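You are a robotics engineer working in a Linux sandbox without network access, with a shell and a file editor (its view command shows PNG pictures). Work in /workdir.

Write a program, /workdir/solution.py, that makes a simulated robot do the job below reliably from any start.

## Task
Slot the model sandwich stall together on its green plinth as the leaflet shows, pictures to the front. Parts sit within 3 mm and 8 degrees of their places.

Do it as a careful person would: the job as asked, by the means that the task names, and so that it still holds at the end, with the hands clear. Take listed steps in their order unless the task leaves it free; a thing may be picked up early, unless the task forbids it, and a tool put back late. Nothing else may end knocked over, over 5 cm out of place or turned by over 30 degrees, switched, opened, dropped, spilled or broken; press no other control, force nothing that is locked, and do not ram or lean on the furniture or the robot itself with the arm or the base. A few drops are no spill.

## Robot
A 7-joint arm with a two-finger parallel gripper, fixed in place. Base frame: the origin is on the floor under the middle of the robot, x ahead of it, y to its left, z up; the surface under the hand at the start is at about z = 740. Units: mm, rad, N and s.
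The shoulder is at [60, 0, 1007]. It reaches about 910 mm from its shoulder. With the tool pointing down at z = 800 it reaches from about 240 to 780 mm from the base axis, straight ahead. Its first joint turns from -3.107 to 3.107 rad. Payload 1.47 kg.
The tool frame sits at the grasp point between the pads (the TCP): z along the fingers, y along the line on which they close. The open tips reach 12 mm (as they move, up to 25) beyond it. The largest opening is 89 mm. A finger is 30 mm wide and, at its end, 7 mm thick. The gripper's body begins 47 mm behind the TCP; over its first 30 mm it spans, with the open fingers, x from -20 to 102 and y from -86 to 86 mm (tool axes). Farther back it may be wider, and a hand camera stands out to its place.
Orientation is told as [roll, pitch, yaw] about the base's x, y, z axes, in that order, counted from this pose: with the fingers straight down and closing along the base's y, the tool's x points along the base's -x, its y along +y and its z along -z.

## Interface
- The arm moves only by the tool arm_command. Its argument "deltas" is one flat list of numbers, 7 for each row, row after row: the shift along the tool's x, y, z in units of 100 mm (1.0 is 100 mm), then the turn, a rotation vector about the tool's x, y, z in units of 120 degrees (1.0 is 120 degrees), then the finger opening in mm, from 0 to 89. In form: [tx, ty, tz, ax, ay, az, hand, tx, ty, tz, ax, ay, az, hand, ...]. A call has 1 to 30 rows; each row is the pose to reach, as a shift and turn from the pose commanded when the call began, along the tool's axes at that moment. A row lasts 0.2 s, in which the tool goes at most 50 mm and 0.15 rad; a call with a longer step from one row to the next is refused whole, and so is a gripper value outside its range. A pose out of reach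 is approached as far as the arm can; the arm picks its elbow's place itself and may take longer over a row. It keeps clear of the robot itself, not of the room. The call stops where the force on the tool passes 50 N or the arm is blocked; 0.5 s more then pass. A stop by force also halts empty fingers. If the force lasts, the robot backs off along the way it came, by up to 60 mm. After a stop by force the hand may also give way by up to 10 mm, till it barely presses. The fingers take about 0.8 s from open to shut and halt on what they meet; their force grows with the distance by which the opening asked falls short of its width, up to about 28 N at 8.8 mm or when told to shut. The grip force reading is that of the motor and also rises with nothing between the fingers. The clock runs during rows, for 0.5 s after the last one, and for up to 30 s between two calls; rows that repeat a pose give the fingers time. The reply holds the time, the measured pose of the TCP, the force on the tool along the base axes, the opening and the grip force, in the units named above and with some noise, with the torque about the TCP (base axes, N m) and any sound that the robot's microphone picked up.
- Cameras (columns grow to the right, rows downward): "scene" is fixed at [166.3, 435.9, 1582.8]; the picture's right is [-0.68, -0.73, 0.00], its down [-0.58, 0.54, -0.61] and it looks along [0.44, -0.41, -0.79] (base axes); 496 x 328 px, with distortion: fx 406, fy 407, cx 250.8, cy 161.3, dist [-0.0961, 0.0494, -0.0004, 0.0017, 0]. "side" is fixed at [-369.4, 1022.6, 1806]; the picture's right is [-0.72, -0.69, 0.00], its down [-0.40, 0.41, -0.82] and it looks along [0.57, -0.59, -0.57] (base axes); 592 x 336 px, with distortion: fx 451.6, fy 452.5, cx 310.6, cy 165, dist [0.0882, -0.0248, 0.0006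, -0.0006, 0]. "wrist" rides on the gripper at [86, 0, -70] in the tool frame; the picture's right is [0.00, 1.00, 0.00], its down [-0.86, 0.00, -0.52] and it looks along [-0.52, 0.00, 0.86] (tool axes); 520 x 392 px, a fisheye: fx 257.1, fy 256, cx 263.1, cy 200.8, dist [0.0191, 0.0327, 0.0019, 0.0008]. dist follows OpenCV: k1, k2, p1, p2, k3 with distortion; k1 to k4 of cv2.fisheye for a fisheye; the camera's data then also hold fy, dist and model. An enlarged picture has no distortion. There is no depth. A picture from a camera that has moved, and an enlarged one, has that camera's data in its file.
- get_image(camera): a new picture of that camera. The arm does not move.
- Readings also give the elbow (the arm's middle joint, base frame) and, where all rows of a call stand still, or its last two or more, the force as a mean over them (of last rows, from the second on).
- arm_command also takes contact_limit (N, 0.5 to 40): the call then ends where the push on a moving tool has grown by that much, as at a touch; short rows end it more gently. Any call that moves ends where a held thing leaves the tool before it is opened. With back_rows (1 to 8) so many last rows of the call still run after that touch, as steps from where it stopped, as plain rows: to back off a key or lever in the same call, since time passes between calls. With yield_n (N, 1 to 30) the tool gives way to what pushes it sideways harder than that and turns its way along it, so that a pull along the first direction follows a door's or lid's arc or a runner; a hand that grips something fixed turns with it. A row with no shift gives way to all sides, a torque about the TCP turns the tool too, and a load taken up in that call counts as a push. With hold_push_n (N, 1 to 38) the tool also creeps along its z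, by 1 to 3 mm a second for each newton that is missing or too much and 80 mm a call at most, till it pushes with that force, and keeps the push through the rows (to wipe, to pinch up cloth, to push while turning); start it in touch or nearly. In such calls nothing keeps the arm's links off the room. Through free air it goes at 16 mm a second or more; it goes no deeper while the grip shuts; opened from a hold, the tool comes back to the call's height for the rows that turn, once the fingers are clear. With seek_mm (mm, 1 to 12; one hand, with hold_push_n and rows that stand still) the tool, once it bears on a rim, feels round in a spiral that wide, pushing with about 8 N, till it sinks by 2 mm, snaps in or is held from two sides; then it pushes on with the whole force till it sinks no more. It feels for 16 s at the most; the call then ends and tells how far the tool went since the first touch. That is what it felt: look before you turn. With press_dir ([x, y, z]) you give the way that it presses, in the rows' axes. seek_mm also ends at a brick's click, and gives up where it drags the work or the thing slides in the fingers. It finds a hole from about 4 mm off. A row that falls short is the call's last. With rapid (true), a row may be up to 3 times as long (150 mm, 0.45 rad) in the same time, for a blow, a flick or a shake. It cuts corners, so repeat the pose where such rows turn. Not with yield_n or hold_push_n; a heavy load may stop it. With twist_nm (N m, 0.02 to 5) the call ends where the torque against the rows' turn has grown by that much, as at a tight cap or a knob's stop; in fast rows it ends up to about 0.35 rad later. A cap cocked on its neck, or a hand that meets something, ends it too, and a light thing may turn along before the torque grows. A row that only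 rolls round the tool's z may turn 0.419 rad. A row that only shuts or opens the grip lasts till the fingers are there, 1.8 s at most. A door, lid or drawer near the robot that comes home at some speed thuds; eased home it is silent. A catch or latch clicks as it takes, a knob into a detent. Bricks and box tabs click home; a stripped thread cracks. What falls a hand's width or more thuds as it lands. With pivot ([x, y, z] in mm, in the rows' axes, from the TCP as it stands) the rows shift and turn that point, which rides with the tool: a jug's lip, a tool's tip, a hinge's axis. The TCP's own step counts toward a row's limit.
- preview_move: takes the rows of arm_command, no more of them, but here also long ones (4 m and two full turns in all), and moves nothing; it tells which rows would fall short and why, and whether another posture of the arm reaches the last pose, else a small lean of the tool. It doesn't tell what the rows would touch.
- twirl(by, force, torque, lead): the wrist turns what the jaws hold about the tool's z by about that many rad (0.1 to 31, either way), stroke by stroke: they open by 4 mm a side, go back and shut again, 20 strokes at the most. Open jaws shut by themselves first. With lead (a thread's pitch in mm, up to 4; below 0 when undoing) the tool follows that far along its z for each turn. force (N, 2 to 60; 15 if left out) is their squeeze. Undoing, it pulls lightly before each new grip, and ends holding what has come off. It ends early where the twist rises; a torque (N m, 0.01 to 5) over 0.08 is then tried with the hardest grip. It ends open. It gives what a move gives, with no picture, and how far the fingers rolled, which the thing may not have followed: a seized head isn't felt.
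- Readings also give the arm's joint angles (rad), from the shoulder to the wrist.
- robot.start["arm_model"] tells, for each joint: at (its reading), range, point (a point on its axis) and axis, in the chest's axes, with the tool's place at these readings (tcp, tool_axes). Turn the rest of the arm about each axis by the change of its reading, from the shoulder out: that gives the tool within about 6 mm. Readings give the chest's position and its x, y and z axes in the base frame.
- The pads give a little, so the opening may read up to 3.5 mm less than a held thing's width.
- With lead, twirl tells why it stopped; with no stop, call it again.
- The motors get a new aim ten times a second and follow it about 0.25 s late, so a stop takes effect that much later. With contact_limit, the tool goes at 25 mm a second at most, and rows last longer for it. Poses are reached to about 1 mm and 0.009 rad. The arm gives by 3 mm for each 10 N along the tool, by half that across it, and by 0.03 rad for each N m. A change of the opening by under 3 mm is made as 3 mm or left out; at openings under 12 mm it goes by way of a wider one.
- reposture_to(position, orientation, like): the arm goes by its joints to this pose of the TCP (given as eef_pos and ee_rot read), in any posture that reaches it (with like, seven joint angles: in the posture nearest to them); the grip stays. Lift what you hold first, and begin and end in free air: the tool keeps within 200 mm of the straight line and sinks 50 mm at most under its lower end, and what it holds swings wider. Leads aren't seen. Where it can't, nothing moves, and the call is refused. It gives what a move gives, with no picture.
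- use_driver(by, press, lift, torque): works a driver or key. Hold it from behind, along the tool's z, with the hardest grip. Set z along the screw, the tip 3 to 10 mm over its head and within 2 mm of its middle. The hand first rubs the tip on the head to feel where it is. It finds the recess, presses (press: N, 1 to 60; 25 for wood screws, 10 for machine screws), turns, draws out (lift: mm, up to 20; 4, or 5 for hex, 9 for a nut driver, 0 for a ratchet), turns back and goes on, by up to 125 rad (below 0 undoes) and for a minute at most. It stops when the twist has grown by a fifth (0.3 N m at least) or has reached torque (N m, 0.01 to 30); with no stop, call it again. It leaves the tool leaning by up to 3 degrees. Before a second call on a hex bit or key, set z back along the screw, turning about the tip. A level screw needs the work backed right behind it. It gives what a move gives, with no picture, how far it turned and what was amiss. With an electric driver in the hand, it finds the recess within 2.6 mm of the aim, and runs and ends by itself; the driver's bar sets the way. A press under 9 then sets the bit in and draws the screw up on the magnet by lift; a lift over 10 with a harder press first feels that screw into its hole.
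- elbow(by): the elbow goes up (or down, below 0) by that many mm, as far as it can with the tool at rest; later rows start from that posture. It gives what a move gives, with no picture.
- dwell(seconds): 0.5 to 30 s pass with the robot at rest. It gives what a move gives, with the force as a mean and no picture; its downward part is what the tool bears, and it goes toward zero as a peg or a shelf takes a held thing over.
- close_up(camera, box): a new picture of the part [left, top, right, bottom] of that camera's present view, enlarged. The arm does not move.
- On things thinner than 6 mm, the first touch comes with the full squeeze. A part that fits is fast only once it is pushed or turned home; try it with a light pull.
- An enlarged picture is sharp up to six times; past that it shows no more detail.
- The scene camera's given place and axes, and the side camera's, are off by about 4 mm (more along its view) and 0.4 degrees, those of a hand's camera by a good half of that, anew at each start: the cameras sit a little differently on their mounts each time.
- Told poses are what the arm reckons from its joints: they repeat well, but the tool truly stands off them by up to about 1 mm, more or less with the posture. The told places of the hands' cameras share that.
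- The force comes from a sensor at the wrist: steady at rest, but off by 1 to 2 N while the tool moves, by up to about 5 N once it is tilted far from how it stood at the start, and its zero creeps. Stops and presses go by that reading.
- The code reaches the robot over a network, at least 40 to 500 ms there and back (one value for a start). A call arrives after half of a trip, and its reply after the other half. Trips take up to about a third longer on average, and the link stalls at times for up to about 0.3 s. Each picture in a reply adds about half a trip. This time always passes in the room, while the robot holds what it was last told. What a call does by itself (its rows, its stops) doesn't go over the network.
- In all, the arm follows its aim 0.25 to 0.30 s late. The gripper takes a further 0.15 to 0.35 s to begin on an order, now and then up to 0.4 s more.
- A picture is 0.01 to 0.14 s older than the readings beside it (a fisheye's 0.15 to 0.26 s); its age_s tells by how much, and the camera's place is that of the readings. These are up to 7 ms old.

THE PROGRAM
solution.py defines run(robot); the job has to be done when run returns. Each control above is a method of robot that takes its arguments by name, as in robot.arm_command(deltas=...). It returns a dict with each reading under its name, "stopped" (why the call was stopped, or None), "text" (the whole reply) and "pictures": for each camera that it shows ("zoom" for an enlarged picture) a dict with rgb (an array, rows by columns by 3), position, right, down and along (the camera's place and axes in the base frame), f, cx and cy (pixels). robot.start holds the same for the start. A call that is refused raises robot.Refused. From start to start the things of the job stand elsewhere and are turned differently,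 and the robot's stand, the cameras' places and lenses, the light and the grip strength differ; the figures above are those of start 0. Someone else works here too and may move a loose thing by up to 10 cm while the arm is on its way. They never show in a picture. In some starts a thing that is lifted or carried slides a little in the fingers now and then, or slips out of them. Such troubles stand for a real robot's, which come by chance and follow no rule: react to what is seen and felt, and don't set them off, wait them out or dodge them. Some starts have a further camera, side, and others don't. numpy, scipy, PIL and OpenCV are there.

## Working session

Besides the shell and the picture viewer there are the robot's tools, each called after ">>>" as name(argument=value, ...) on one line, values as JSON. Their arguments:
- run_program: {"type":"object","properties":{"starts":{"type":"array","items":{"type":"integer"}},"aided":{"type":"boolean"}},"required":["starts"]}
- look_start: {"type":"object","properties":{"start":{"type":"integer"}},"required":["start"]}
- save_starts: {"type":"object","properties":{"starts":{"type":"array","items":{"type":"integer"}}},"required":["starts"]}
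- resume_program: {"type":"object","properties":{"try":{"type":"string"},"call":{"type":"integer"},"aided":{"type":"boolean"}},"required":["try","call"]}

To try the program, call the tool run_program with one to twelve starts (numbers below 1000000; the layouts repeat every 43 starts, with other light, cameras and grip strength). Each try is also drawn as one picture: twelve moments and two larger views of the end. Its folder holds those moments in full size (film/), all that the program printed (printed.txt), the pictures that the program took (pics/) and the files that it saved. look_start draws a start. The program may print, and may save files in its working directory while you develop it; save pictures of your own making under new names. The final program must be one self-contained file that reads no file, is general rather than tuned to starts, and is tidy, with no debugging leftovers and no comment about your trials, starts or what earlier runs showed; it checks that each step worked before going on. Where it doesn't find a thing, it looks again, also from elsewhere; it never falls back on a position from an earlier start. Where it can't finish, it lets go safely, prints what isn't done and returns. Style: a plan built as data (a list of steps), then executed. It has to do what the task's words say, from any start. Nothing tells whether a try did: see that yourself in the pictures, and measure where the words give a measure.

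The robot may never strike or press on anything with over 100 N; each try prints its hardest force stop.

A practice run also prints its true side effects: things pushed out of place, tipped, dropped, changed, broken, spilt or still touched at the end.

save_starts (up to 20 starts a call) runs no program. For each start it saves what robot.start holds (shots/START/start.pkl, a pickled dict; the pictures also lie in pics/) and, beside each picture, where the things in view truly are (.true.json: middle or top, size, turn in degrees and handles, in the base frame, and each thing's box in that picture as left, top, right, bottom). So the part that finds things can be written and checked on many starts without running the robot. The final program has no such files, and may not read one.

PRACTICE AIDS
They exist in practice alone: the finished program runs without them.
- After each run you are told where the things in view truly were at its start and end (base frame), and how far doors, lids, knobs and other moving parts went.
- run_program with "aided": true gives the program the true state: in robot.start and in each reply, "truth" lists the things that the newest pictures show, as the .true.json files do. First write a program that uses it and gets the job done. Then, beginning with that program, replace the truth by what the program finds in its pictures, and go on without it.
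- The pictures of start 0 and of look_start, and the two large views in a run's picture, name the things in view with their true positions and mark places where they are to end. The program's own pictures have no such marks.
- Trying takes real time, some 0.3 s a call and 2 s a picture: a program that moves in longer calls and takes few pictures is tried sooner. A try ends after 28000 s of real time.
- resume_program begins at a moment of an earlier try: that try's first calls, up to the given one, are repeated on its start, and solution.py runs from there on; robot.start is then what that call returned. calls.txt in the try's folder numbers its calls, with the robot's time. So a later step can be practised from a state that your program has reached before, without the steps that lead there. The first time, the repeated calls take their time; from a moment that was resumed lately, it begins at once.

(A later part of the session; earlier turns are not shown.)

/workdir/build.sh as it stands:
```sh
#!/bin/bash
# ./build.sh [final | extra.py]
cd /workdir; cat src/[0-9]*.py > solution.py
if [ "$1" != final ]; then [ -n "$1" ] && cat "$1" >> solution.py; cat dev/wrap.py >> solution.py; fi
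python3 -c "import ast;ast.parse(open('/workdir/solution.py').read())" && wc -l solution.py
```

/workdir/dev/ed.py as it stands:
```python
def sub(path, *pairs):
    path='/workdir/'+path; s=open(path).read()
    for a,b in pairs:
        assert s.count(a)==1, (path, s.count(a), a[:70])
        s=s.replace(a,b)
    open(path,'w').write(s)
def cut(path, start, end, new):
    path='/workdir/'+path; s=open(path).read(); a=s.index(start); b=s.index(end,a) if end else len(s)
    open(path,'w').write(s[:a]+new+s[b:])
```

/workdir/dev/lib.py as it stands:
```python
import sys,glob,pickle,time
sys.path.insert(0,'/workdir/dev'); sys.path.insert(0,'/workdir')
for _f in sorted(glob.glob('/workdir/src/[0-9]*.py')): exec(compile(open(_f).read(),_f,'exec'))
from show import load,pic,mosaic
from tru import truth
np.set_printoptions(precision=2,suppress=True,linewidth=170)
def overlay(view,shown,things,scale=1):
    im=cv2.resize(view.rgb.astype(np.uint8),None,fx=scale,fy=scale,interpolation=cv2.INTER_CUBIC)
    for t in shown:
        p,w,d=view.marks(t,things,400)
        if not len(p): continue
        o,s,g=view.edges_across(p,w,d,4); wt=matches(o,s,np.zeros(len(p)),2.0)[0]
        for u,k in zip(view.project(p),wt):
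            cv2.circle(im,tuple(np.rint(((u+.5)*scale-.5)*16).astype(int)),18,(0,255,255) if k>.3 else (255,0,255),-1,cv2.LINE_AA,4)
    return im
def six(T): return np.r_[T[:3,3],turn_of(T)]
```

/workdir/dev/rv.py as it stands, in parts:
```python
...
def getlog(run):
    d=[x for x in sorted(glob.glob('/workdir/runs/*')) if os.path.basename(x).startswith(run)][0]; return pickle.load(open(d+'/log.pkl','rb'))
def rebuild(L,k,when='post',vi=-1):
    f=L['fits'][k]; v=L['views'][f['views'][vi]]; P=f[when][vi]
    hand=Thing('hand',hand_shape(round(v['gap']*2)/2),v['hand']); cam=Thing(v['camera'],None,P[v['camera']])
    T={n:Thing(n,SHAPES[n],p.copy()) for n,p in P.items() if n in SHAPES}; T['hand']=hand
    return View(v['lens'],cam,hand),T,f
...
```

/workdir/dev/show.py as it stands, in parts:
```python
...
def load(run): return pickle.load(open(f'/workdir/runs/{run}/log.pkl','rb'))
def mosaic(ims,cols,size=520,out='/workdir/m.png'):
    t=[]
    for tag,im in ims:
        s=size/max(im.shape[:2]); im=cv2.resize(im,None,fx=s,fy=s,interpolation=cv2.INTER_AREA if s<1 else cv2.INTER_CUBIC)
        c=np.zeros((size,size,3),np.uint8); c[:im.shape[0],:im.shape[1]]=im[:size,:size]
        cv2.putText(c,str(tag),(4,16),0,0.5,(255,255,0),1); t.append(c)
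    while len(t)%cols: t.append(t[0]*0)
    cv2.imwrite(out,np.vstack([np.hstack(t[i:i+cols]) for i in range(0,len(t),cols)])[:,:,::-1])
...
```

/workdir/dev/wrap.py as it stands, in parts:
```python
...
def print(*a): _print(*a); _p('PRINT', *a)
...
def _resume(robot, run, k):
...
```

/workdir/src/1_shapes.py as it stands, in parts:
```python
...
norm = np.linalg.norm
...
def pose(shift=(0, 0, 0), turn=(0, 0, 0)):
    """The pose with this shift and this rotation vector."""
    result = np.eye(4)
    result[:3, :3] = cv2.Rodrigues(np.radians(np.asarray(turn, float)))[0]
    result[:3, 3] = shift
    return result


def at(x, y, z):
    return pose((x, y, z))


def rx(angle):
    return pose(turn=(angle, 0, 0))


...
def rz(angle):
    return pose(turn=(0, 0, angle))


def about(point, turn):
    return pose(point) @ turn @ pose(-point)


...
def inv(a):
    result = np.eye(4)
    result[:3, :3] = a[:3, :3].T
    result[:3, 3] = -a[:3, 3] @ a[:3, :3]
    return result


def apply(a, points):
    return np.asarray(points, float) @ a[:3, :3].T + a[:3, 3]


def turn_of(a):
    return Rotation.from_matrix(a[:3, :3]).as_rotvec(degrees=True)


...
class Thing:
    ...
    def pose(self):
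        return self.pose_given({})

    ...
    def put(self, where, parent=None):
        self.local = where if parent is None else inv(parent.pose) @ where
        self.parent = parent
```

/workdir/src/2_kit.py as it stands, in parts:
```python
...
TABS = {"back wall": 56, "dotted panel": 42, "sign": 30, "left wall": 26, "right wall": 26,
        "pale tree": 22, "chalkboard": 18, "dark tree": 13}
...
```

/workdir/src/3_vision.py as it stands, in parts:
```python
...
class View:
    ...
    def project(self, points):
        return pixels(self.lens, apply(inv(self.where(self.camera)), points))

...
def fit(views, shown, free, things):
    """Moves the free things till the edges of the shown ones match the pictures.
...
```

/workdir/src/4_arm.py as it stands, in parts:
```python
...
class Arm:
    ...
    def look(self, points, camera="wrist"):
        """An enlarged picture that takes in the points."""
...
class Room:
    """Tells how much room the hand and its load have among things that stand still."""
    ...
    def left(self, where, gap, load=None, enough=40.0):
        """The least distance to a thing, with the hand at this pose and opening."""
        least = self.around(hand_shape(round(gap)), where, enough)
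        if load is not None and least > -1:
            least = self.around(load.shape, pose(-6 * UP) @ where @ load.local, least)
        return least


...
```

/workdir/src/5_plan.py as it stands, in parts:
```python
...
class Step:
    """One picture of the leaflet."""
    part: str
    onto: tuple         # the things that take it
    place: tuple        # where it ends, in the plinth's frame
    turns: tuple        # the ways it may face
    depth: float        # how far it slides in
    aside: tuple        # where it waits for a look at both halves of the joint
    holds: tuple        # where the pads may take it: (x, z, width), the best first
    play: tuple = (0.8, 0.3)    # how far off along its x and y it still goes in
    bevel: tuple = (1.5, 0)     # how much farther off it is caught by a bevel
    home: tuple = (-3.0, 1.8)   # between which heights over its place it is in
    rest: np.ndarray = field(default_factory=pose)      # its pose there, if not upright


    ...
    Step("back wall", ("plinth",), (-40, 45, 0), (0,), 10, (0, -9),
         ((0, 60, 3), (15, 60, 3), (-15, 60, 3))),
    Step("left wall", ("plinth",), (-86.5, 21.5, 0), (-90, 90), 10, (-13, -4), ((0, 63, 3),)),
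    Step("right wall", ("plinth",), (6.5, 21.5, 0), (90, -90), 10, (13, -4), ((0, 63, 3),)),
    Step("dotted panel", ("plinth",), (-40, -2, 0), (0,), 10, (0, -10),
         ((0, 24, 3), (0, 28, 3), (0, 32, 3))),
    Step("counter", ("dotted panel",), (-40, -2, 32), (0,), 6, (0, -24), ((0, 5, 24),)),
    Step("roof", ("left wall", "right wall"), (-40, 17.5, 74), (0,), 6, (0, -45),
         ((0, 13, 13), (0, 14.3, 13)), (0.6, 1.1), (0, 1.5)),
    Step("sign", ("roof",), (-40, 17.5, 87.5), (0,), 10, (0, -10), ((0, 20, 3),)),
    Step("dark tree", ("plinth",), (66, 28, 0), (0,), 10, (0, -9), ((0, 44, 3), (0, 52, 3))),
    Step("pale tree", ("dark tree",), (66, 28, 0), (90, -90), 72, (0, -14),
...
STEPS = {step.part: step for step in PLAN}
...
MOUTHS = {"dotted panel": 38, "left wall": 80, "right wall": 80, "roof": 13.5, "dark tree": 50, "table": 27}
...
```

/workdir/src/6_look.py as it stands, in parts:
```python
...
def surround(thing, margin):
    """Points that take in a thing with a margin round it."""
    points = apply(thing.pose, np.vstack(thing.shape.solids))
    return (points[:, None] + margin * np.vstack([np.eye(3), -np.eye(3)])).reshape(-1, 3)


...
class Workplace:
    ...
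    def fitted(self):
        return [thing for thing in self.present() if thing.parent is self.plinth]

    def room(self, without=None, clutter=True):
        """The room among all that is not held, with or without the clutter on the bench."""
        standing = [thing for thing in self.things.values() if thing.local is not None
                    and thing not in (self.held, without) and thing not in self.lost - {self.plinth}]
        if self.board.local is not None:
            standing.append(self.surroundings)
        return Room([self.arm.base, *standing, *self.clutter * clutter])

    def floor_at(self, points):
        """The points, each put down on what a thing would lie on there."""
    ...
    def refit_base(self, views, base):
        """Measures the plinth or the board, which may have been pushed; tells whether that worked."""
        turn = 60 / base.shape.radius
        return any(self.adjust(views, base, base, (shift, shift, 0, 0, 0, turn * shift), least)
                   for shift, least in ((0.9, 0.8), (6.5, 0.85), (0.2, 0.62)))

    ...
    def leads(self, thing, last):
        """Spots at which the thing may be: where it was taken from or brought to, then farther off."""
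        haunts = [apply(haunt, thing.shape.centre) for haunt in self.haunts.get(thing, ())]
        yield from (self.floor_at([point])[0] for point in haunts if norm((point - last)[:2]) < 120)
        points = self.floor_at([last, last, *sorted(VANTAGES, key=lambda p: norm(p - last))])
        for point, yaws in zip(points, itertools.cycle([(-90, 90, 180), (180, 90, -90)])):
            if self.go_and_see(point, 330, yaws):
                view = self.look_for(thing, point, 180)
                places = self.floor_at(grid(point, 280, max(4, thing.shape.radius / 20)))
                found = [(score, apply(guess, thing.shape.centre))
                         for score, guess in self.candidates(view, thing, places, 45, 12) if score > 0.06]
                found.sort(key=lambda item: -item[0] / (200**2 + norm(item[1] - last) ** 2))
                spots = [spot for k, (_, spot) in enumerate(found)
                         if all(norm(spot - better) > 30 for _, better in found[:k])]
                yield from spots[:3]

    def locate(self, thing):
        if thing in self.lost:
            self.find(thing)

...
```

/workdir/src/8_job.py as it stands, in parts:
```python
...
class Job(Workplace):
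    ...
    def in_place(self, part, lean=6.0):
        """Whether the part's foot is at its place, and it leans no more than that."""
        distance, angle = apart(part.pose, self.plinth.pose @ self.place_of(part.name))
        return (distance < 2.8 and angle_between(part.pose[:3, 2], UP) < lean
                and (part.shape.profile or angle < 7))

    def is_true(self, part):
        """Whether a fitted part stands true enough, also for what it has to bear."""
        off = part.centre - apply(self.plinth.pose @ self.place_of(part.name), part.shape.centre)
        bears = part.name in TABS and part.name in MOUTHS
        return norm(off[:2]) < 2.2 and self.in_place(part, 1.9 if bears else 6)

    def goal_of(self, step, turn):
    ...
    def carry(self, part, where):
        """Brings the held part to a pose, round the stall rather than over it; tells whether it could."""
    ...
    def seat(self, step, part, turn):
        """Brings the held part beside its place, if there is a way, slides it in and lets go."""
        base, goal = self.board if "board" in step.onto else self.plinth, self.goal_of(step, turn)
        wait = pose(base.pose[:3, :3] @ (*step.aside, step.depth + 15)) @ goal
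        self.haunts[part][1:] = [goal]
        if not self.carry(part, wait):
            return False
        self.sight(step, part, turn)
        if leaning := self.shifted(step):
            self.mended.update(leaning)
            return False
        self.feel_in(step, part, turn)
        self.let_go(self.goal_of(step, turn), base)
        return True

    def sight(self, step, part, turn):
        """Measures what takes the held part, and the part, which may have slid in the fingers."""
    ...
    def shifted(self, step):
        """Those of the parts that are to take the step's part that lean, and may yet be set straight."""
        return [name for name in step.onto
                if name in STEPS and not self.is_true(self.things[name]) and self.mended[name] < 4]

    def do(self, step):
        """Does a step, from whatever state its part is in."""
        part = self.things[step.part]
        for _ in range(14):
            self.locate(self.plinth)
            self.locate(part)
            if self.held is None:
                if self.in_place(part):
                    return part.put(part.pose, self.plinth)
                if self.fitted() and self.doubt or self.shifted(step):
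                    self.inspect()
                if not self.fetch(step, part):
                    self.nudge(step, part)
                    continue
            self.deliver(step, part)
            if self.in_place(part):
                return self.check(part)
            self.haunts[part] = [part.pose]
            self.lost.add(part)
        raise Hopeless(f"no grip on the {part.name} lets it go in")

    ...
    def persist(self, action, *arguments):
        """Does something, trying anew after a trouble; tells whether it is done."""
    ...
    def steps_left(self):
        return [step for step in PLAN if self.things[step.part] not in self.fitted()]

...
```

```bash
cd /workdir/dev; export OMP_NUM_THREADS=1 OPENBLAS_NUM_THREADS=1; cat > /tmp/w.py <<'EOF'
import sys; sys.path.insert(0,'/workdir/dev')
from rv import *
L=getlog('049_start233'); fit.__globals__['pivot_of']=lambda t:np.array([0,0,-5.0])
last={}
for k,f in enumerate(L['fits']):
    for j,i in enumerate(f['views']):
        if L['views'][i]['camera']=='wrist' and 63<=L['views'][i]['call']<=230: last[i]=(k,j)
for i,(k,j) in sorted(last.items()):
    v,T,f=rebuild(L,k,'post',j)
    if 'back wall' not in T: continue
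    out=[]
    for n,pl in (('back wall',at(-40,45,0)),('right wall',at(6.5,21.5,0)@rz(90))):
        w=T[n]; tab=[]; b=w.local
        if norm(w.centre-T['plinth'].centre)>90: continue
        for lean in (-4,-2,0,2,4):
            w.local=T['plinth'].pose@pl@about(np.array([0,0,-5.]),rx(lean)); q=fit([v],[w],{w:(0.4,0.3,0.3,0.5,0.3,0.5)},list(T.values())); tab.append(f"{q:.2f}@{turn_of(inv(T['plinth'].pose@pl)@w.pose)[0]:.1f}")
        w.local=b
        if any(not t.startswith('0.00') for t in tab): out.append(n[:4]+' '+' '.join(tab))
    if out: print(i,L['views'][i]['call'],' | '.join(out))
EOF
python3 /tmp/w.py; awk -F'[][ ]' '$2>=181 && $2<=209' ../runs/049_start233/trace.txt | grep "off\!\|let go\|wall:" | cut -c1-150 | head -50
```

```text
20 64 back 0.37@-3.6 0.42@-2.2 0.94@-0.1 0.41@2.1 0.42@2.7
23 74 back 0.60@-2.6 0.59@-2.1 0.90@-0.1 0.60@1.8 0.59@3.9
25 81 back 0.71@-2.6 0.71@-2.2 0.94@-0.0 0.65@2.2 0.64@3.4
28 91 back 0.56@-4.0 0.61@-2.1 0.99@0.0 0.61@2.2 0.61@2.8 | righ 0.16@-3.8 0.21@-1.6 0.15@0.4 0.46@2.8 0.44@3.1
30 99 back 1.00@-3.3 1.00@-2.6 0.46@-0.4 0.02@1.9 0.04@4.1 | righ 0.29@-2.9 0.87@-0.2 0.88@-0.1 0.88@0.0 0.19@4.1
32 106 back 0.98@-3.4 0.98@-2.8 0.55@-0.7 0.10@2.4 0.28@4.5 | righ 0.17@-3.9 0.33@-2.0 0.90@-0.0 0.30@2.3 0.27@2.6
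35 116 back 1.00@-3.3 1.00@-2.8 0.00@0.0 0.26@2.3 0.21@3.7
37 123 back 0.63@-3.7 0.00@-2.0 0.00@0.0 0.23@1.6 0.77@4.7 | righ 0.57@-4.0 0.50@-2.0 0.47@0.0 0.40@2.0 0.00@4.0
42 143 righ 0.40@-4.0 0.40@-2.0 0.00@0.0 0.00@2.0 0.00@4.0
45 153 back 0.97@-3.7 0.97@-3.3 0.53@-1.2 0.38@1.7 0.48@5.1 | righ 0.18@-3.5 0.20@-2.9 0.58@1.1 0.91@3.1 0.91@3.7
47 156 back 0.96@-3.7 0.96@-3.3 0.51@-1.2 0.38@1.7 0.49@5.1 | righ 0.17@-3.4 0.20@-1.4 0.58@1.1 0.90@3.1 0.90@3.7
49 159 back 0.96@-3.7 0.96@-3.3 0.51@-1.2 0.40@1.8 0.40@3.9 | righ 0.18@-3.4 0.20@-2.8 0.57@1.1 0.90@3.1 0.90@3.7
51 162 back 0.97@-3.7 0.95@-3.3 0.52@-1.1 0.36@1.9 0.39@4.0 | righ 0.20@-3.5 0.19@-2.9 0.58@1.0 0.91@3.0 0.90@3.7
59 183 back 0.95@-3.7 0.94@-3.3 0.51@-1.2 0.36@1.8 0.45@5.2 | righ 0.22@-3.4 0.23@-2.8 0.58@1.1 0.89@3.1 0.90@3.8
61 191 back 0.99@-3.8 0.55@-2.5 0.00@0.0 0.00@2.0 0.00@4.0
63 210 back 0.97@-3.7 0.96@-1.5 0.00@0.0 0.00@2.0 0.00@4.0 | righ 0.44@-4.0 0.81@-2.0 0.86@-0.0 0.43@2.0 0.37@5.0
66 220 back 1.00@-3.7 1.00@-1.6 0.00@0.0 0.00@2.0 0.00@4.0
68 226 back 1.00@-3.6 1.00@-1.5 0.00@0.0 0.00@2.0 0.00@4.0
[184 474]   fit#185 v[59] q=0.91 left wall:[-0.07  0.01  0.01 -0.03 -0.01  0.01]
[184 474]   fit#186 v[59] q=0.45 left wall:[-0.08 -0.5  -0.01  0.49 -0.01 -0.13]
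[184 474]   fit#187 v[59] q=0.90 left wall:[-0.08  0.04  0.01 -0.07 -0.01  0.01]
[184 474]   fit#188 v[59] q=0.39 left wall:[ 0.09 -0.05 -0.01 -0.02  0.03 -0.01]
[184 474]   fit#189 v[59] q=0.89 right wall:[ 0.05 -0.12  0.01  0.12  0.02  0.04]
[184 474]   fit#190 v[59] q=0.23 right wall:[-0.08  0.6  -0.04 -0.45 -0.01  0.01]
[184 474]   fit#191 v[59] q=0.48 right wall:[ 0.12 -0.66  0.05  0.49  0.02  0.  ]
[184 474]   fit#192 v[59] q=0.89 right wall:[ 0.05 -0.16  0.02  0.14  0.02  0.04]
[190 490]     off! [ 0.71  0.18  6.15 -0.08  0.13  0.  ]
[192 490]   fit#200 v[61] q=0.00 left wall:[0. 0. 0. 0. 0. 0.]
[192 490]   fit#201 v[61] q=0.00 left wall:[ 0. -0.  0.  0.  0.  0.]
[192 490]   fit#202 v[61] q=0.00 left wall:[0. 0. 0. 0. 0. 0.]
[192 490]   fit#203 v[61] q=0.52 left wall:[-0.53 -0.49  0.    0.2  -0.06  0.17]
[192 490]   fit#204 v[61] q=0.00 right wall:[ 0.  0. -0.  0.  0.  0.]
[192 490]   fit#205 v[61] q=0.00 right wall:[ 0.  0. -0.  0.  0.  0.]
[192 490]   fit#206 v[61] q=0.00 right wall:[ 0.  0. -0.  0.  0.  0.]
[192 490]   fit#207 v[61] q=0.00 right wall:[ 0.  0. -0.  0.  0.  0.]
[195 497]     off! [-0.18 -0.57  5.89 -0.08  0.17  0.11]
[198 502]     off! [-0.79  0.29  6.22 -0.14  0.17  0.11]
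[201 507]     off! [ 1.84  0.14  5.59 -0.08  0.28  0.11]
[204 512]     off! [-0.6   0.37  5.57 -0.03  0.57  0.22]
[207 517]     off! [-2.53  1.   -0.21  0.32  0.17  0.22]
[207 517]    let go: off [-2.62  0.95 -0.05  0.32  0.17  0.22]grep: warning: stray \ before !
```

```bash
cd /workdir/dev; grep -n "v\[45\]" ../runs/049_start233/trace.txt | grep "right wall" | cut -c1-120; python3 - <<'EOF'
from rv import *
L=getlog('049_start233')
ks=[k for k,f in enumerate(L['fits']) if f['views']==[45] and f['shown']==['right wall']]
ims=[]
v,T,f=rebuild(L,ks[0],'post'); w=T['right wall']; print(v.size)
for lean in (0,3.3):
    w.local=T['plinth'].pose@at(6.5,21.5,0)@rz(90)@about(np.array([0,0,-5.]),rx(lean))
    im=overlay(v,[w],list(T.values()),2); c=v.project(apply(w.pose,w.shape.skin))*2; lo=np.maximum(c.min(0)-60,0).astype(int); hi=(c.max(0)+60).astype(int)
    ims.append((str(lean),np.ascontiguousarray(im[lo[1]:hi[1],lo[0]:hi[0]][::-1,::-1])))
ims.append(('all',np.ascontiguousarray(v.lens['rgb'][::-1,::-1])))
mosaic(ims,3,520)
EOF
```

```text
344:[154 403]   fit#113 v[45] q=0.56 right wall:[-0.58 -0.84  0.04  0.62 -0.11 -0.05]
345:[154 403]   fit#114 v[45] q=0.20 right wall:[-0.06  0.51 -0.03 -0.39 -0.01  0.01]
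346:[154 403]   fit#115 v[45] q=0.57 right wall:[-0.58 -0.77  0.04  0.58 -0.11 -0.04]
347:[154 403]   fit#116 v[45] q=0.91 right wall:[ 0.07 -0.3   0.03  0.27  0.03  0.04]
[520 520]
```

View /workdir/m.png

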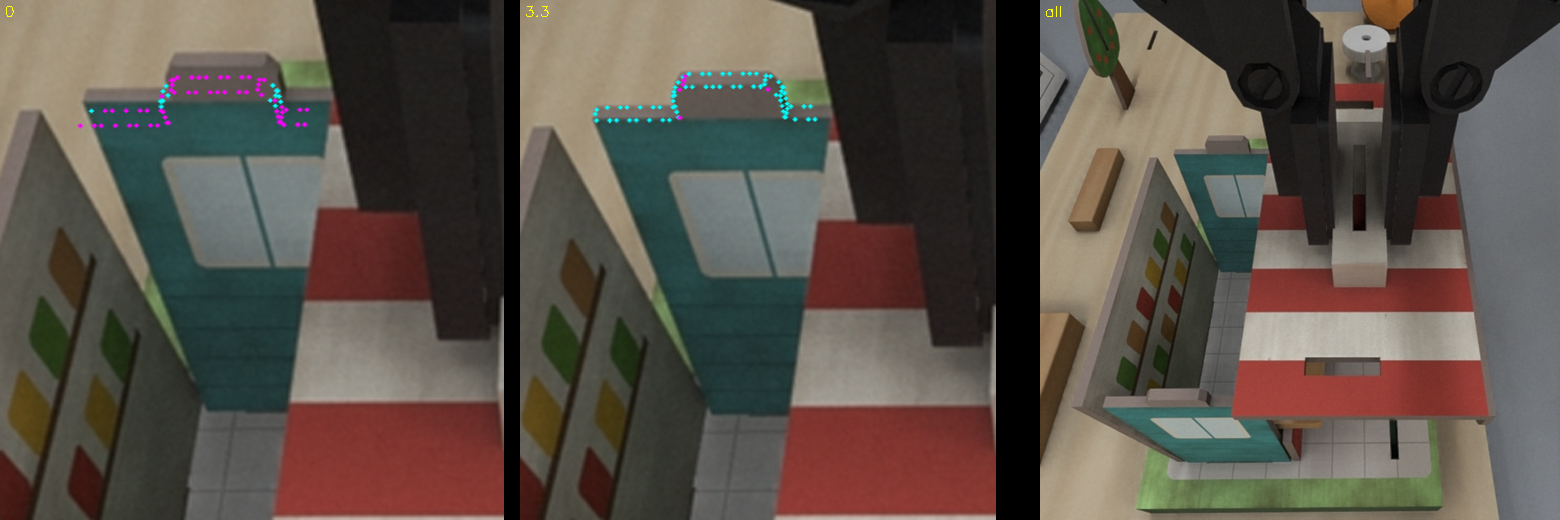

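```bash
cd /workdir/dev; python3 - <<'EOF'
import pickle,numpy as np
R=pickle.load(open('/tmp/lean0.pkl','rb'))+pickle.load(open('/tmp/lean1.pkl','rb'))
for g in ('back wall','left wall','right wall'):
    print(g,[(r[0][:3]+r[0][9:],r[1],r[3][0],round(r[3][1],1)) for r in R if r[2]==g and r[3] and abs(r[3][0])>=2])
print(np.mean([r[3][1] for r in R if r[2]=='back wall' and r[3] and r[3][0]==0]))
EOF
```

```text
back wall [('04083', 192, np.float64(-3.0), np.float64(2.3)), ('044166', 282, np.float64(-4.0), np.float64(2.3)), ('044171', 296, np.float64(-4.0), np.float64(1.7)), ('044171', 312, np.float64(-4.0), np.float64(1.7)), ('045171', 525, np.float64(-4.0), np.float64(1.9)), ('045172', 255, np.float64(-4.0), np.float64(2.0)), ('045172', 290, np.float64(-3.0), np.float64(1.4)), ('045172', 356, np.float64(-3.0), np.float64(1.4)), ('045173', 154, np.float64(-4.0), np.float64(1.8)), ('045173', 218, np.float64(-4.0), np.float64(1.8)), ('045173', 245, np.float64(-4.0), np.float64(2.6)), ('04083', 173, np.float64(-3.0), np.float64(2.4)), ('04083', 211, np.float64(-2.0), np.float64(2.2)), ('044166', 240, np.float64(-3.0), np.float64(2.3)), ('044166', 303, np.float64(-4.0), np.float64(2.4)), ('044171', 97, np.float64(4.0), np.float64(-2.3)), ('044171', 304, np.float64(-3.0), np.float64(1.7)), ('045171', 427, np.float64(-4.0), np.float64(2.0)), ('045172', 337, np.float64(-3.0), np.float64(1.4)), ('045172', 484, np.float64(-3.0), np.float64(2.3)), ('045173', 111, np.float64(-3.0), np.float64(1.9)), ('045173', 207, np.float64(-4.0), np.float64(1.8)), ('045173', 230, np.float64(-4.0), np.float64(2.5))]
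left wall [('04046', 97, np.float64(-3.0), np.float64(0.0)), ('044136', 318, np.float64(4.0), np.float64(-1.8)), ('044167', 159, np.float64(3.0), np.float64(-1.8)), ('045167', 156, np.float64(4.0), np.float64(-2.7)), ('04054', 148, np.float64(-4.0), np.float64(2.7)), ('045158', 330, np.float64(-3.0), np.float64(1.5)), ('045171', 285, np.float64(4.0), np.float64(-3.1))]
right wall [('04083', 233, np.float64(3.0), np.float64(-2.7)), ('044151', 107, np.float64(-3.0), np.float64(3.4)), ('044157', 229, np.float64(2.0), np.float64(-1.5)), ('044167', 274, np.float64(4.0), np.float64(-3.3)), ('044171', 296, np.float64(4.0), np.float64(-2.4)), ('044171', 312, np.float64(4.0), np.float64(-3.1)), ('045173', 218, np.float64(-3.0), np.float64(2.8)), ('044151', 119, np.float64(4.0), np.float64(-1.1)), ('044157', 218, np.float64(4.0), np.float64(-2.5)), ('044171', 304, np.float64(4.0), np.float64(-2.7)), ('045158', 330, np.float64(4.0), np.float64(-1.5)), ('045173', 207, np.float64(4.0), np.float64(-1.8))]
-0.045330642472167636
```

```bash
cd /workdir; cp -r src /tmp/src_bak_1750; cat > /tmp/ed1.py <<'EOF'
import sys; sys.path.insert(0,'/workdir/dev')
from ed import *
sub('src/6_look.py',
('''        """The room among all that is not held, with or without the clutter on the bench."""
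        standing = [thing for thing in self.things.values() if thing.local is not None
                    and thing not in (self.held, without) and thing not in self.lost - {self.plinth}]
''','''        """The room among all that is not held, with or without the clutter on the bench.

        A lost thing may still be where it was, unless the hand is there.
        """
        standing = [thing for thing in self.things.values()
                    if thing.local is not None and thing not in (self.held, without)
                    and (thing not in self.lost or Room([thing]).left(self.arm.pose, self.arm.gap) > 0)]
'''),
('''if norm((point - last)[:2]) < 120)
''','''if norm((point - last)[:2]) < 120)
        if thing is not self.plinth:
            scene = self.arm.look(surround(self.board, 20), "scene")
            for base in (self.board, self.plinth):
                self.refit_base([scene], base)
'''))
sub('src/5_plan.py',
('''    rest: np.ndarray = field(default_factory=pose)      # its pose there, if not upright
''','''    lean: float = 6.0           # how far it may lean before it is set straight
    covers: bool = False        # whether it puts other parts out of the fingers' reach
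    rest: np.ndarray = field(default_factory=pose)      # its pose there, if not upright
'''),
('((0, 60, 3), (15, 60, 3), (-15, 60, 3))),','((0, 60, 3), (15, 60, 3), (-15, 60, 3)), lean=1.9),'),
('(-13, -4), ((0, 63, 3),)),','(-13, -4), ((0, 63, 3),), lean=1.9),'),
('(13, -4), ((0, 63, 3),)),','(13, -4), ((0, 63, 3),), lean=1.9),'),
('((0, 24, 3), (0, 28, 3), (0, 32, 3))),','((0, 24, 3), (0, 28, 3), (0, 32, 3)), lean=1.9),'),
('(0.6, 1.1), (0, 1.5)),','(0.6, 1.1), (0, 1.5), covers=True),'),
('((0, 44, 3), (0, 52, 3))),','((0, 44, 3), (0, 52, 3)), lean=1.9),'))
sub('src/8_job.py',
('''        bears = part.name in TABS and part.name in MOUTHS
        return norm(off[:2]) < 2.2 and self.in_place(part, 1.9 if bears else 6)
''','''        return norm(off[:2]) < 2.2 and self.in_place(part, STEPS[part.name].lean)
'''),
('''        if not self.carry(part, wait):
            return False
        self.sight(step, part, turn)
        if leaning := self.shifted(step):
            self.mended.update(leaning)
            return False
''','''        if self.shifted(step) or not self.carry(part, wait):
            return False
        self.sight(step, part, turn)
        if self.shifted(step):
            return False
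'''),
('''        part = self.things[step.part]
        for _ in range(14):
            self.locate(self.plinth)
            self.locate(part)
            if self.held is None:
''','''        part = self.things[step.part]
        self.doubt |= step.covers
        for _ in range(14):
            self.locate(self.plinth)
            self.locate(part)
            leaning = self.shifted(step)
            self.mended.update(leaning)
            if self.held is None:
'''),
('if self.fitted() and self.doubt or self.shifted(step):','if self.fitted() and self.doubt or leaning:'))
EOF
python3 /tmp/ed1.py && awk 'length>108' src/*.py; cat > /tmp/cases.py <<'EOF'
CASES=[]
def run(robot):
    job = _resume(robot, '049_start230', 13); arm = job.arm
    L = _pk.load(open('/workdir/runs/049_start230/log.pkl', 'rb'))
    part = job.held; job.held = None
    f = [f for f in L['fits'] if f['call'] >= 152 and 'dotted panel' in f['shown']][0]
    part.put(f['pre'][0]['dotted panel'], job.board); job.lost.add(part); arm.opening = 44; job.haunts[part] = [part.pose]
    for step in job.steps_left()[:1]:
        if not job.persist(job.do, step): print('FAILED', step.part); break
    job.persist(job.withdraw)
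EOF
./build.sh /tmp/cases.py
```

```text
2432 solution.py
```

>>> resume_program(try="049_start230", call=150, aided=true)

```text
start 230: the program ran to its end; ended at 883 s after 155 calls; force stops 0; side effects: none; picture: runs/051_start230/film.png
truly, at the start (base frame, mm): stall back wall middle [685.0, 315.0, 788.0], turned -90.0 degrees; stall side wall middle [600.0, 355.0, 791.0], turned -90.0 degrees; stall side wall middle [685.0, -125.0, 791.0], turned -90.0 degrees; dotted stall panel middle [600.0, -85.0, 770.0], turned -90.0 degrees; model chalkboard middle [515.0, -30.0, 771.0], turned -90.0 degrees; dark tree half middle [685.0, -50.0, 787.0], turned -90.0 degrees; stall counter middle [680.0, 40.0, 769.0], turned -90.0 degrees; striped stall roof middle [679.0, 167.0, 774.0], turned -90.0 degrees; stall sign middle [515.0, 315.0, 767.0], turned -90.0 degrees; pale tree half middle [600.0, 275.0, 780.0], turned -90.0 degrees; model table middle [515.0, -80.0, 764.0], turned -90.0 degrees; model parasol middle [484.0, -228.0, 772.0], turned -96.0 degrees; stall plinth middle [550.0, 115.0, 764.0], turned -90.0 degrees; stall parts board middle [595.0, 115.0, 756.0], turned -90.0 degrees; stall leaflet middle [869.0, 133.0, 873.0], turned -90.0 degrees; blue napkin middle [594.0, -357.0, 764.0], its own corners [[649.0, -301.0, 779.0], [585.0, -311.0, 753.0], [542.0, -460.0, 773.0], [672.0, -385.0, 754.0]], 25% lying open
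truly, at the end (base frame, mm): stall back wall middle [595.0, 155.0, 804.0], turned -90.0 degrees; stall side wall middle [571.0, 202.0, 807.0], turned 180.0 degrees; stall side wall middle [571.0, 109.0, 807.0], turned 0.0 degrees; dotted stall panel middle [548.0, 155.0, 786.0], turned -90.0 degrees; model chalkboard middle [515.0, -30.0, 771.0], turned -90.0 degrees; dark tree half middle [685.0, -50.0, 787.0], turned -90.0 degrees; stall counter middle [680.0, 40.0, 769.0], turned -90.0 degrees; striped stall roof middle [679.0, 167.0, 774.0], turned -90.0 degrees; stall sign middle [515.0, 315.0, 767.0], turned -90.0 degrees; pale tree half middle [600.0, 275.0, 780.0], turned -90.0 degrees; model table middle [515.0, -80.0, 764.0], turned -90.0 degrees; model parasol middle [484.0, -228.0, 772.0], turned -96.0 degrees; stall plinth middle [550.0, 115.0, 764.0], turned -90.0 degrees; stall parts board middle [595.0, 115.0, 756.0], turned -90.0 degrees; stall leaflet middle [869.0, 133.0, 873.0], turned -90.0 degrees
Trouble: the arm stopped on its way (stopped in row 12: the held thing left the tool; the commanded pose is now the measured one).
Trouble: the dotted panel is not where it was.
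calls 155 time 882.8 pics 50 cpu 145
```

>>> resume_program(try="049_start230", call=151, aided=true)

```text
start 230: the program ran to its end; ended at 647 s after 66 calls; force stops 0; side effects: none; picture: runs/052_start230/film.png
truly, at the start (base frame, mm): stall back wall middle [685.0, 315.0, 788.0], turned -90.0 degrees; stall side wall middle [600.0, 355.0, 791.0], turned -90.0 degrees; stall side wall middle [685.0, -125.0, 791.0], turned -90.0 degrees; dotted stall panel middle [600.0, -85.0, 770.0], turned -90.0 degrees; model chalkboard middle [515.0, -30.0, 771.0], turned -90.0 degrees; dark tree half middle [685.0, -50.0, 787.0], turned -90.0 degrees; stall counter middle [680.0, 40.0, 769.0], turned -90.0 degrees; striped stall roof middle [679.0, 167.0, 774.0], turned -90.0 degrees; stall sign middle [515.0, 315.0, 767.0], turned -90.0 degrees; pale tree half middle [600.0, 275.0, 780.0], turned -90.0 degrees; model table middle [515.0, -80.0, 764.0], turned -90.0 degrees; model parasol middle [484.0, -228.0, 772.0], turned -96.0 degrees; stall plinth middle [550.0, 115.0, 764.0], turned -90.0 degrees; stall parts board middle [595.0, 115.0, 756.0], turned -90.0 degrees; stall leaflet middle [869.0, 133.0, 873.0], turned -90.0 degrees; blue napkin middle [594.0, -357.0, 764.0], its own corners [[649.0, -301.0, 779.0], [585.0, -311.0, 753.0], [542.0, -460.0, 773.0], [672.0, -385.0, 754.0]], 25% lying open
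truly, at the end (base frame, mm): stall back wall middle [605.0, 158.0, 804.0], turned -88.0 degrees; stall side wall middle [580.0, 204.0, 807.0], turned -178.0 degrees; stall side wall middle [583.0, 111.0, 807.0], turned 2.0 degrees; dotted stall panel middle [558.0, 156.0, 786.0], turned -88.0 degrees; model chalkboard middle [531.0, -29.0, 771.0], turned -88.0 degrees; dark tree half middle [703.0, -44.0, 787.0], turned -88.0 degrees; stall counter middle [694.0, 46.0, 769.0], turned -88.0 degrees; striped stall roof middle [689.0, 173.0, 774.0], turned -88.0 degrees; stall sign middle [520.0, 315.0, 767.0], turned -88.0 degrees; pale tree half middle [606.0, 278.0, 780.0], turned -88.0 degrees; model table middle [533.0, -79.0, 764.0], turned -88.0 degrees; model parasol middle [484.0, -228.0, 772.0], turned -96.0 degrees; stall plinth middle [561.0, 117.0, 764.0], turned -88.0 degrees; stall parts board middle [606.0, 118.0, 756.0], turned -88.0 degrees; stall leaflet middle [869.0, 133.0, 873.0], turned -90.0 degrees
calls 66 time 646.9 pics 28 cpu 89
```

```bash
cd /workdir; ./build.sh
```

```text
2422 solution.py
```

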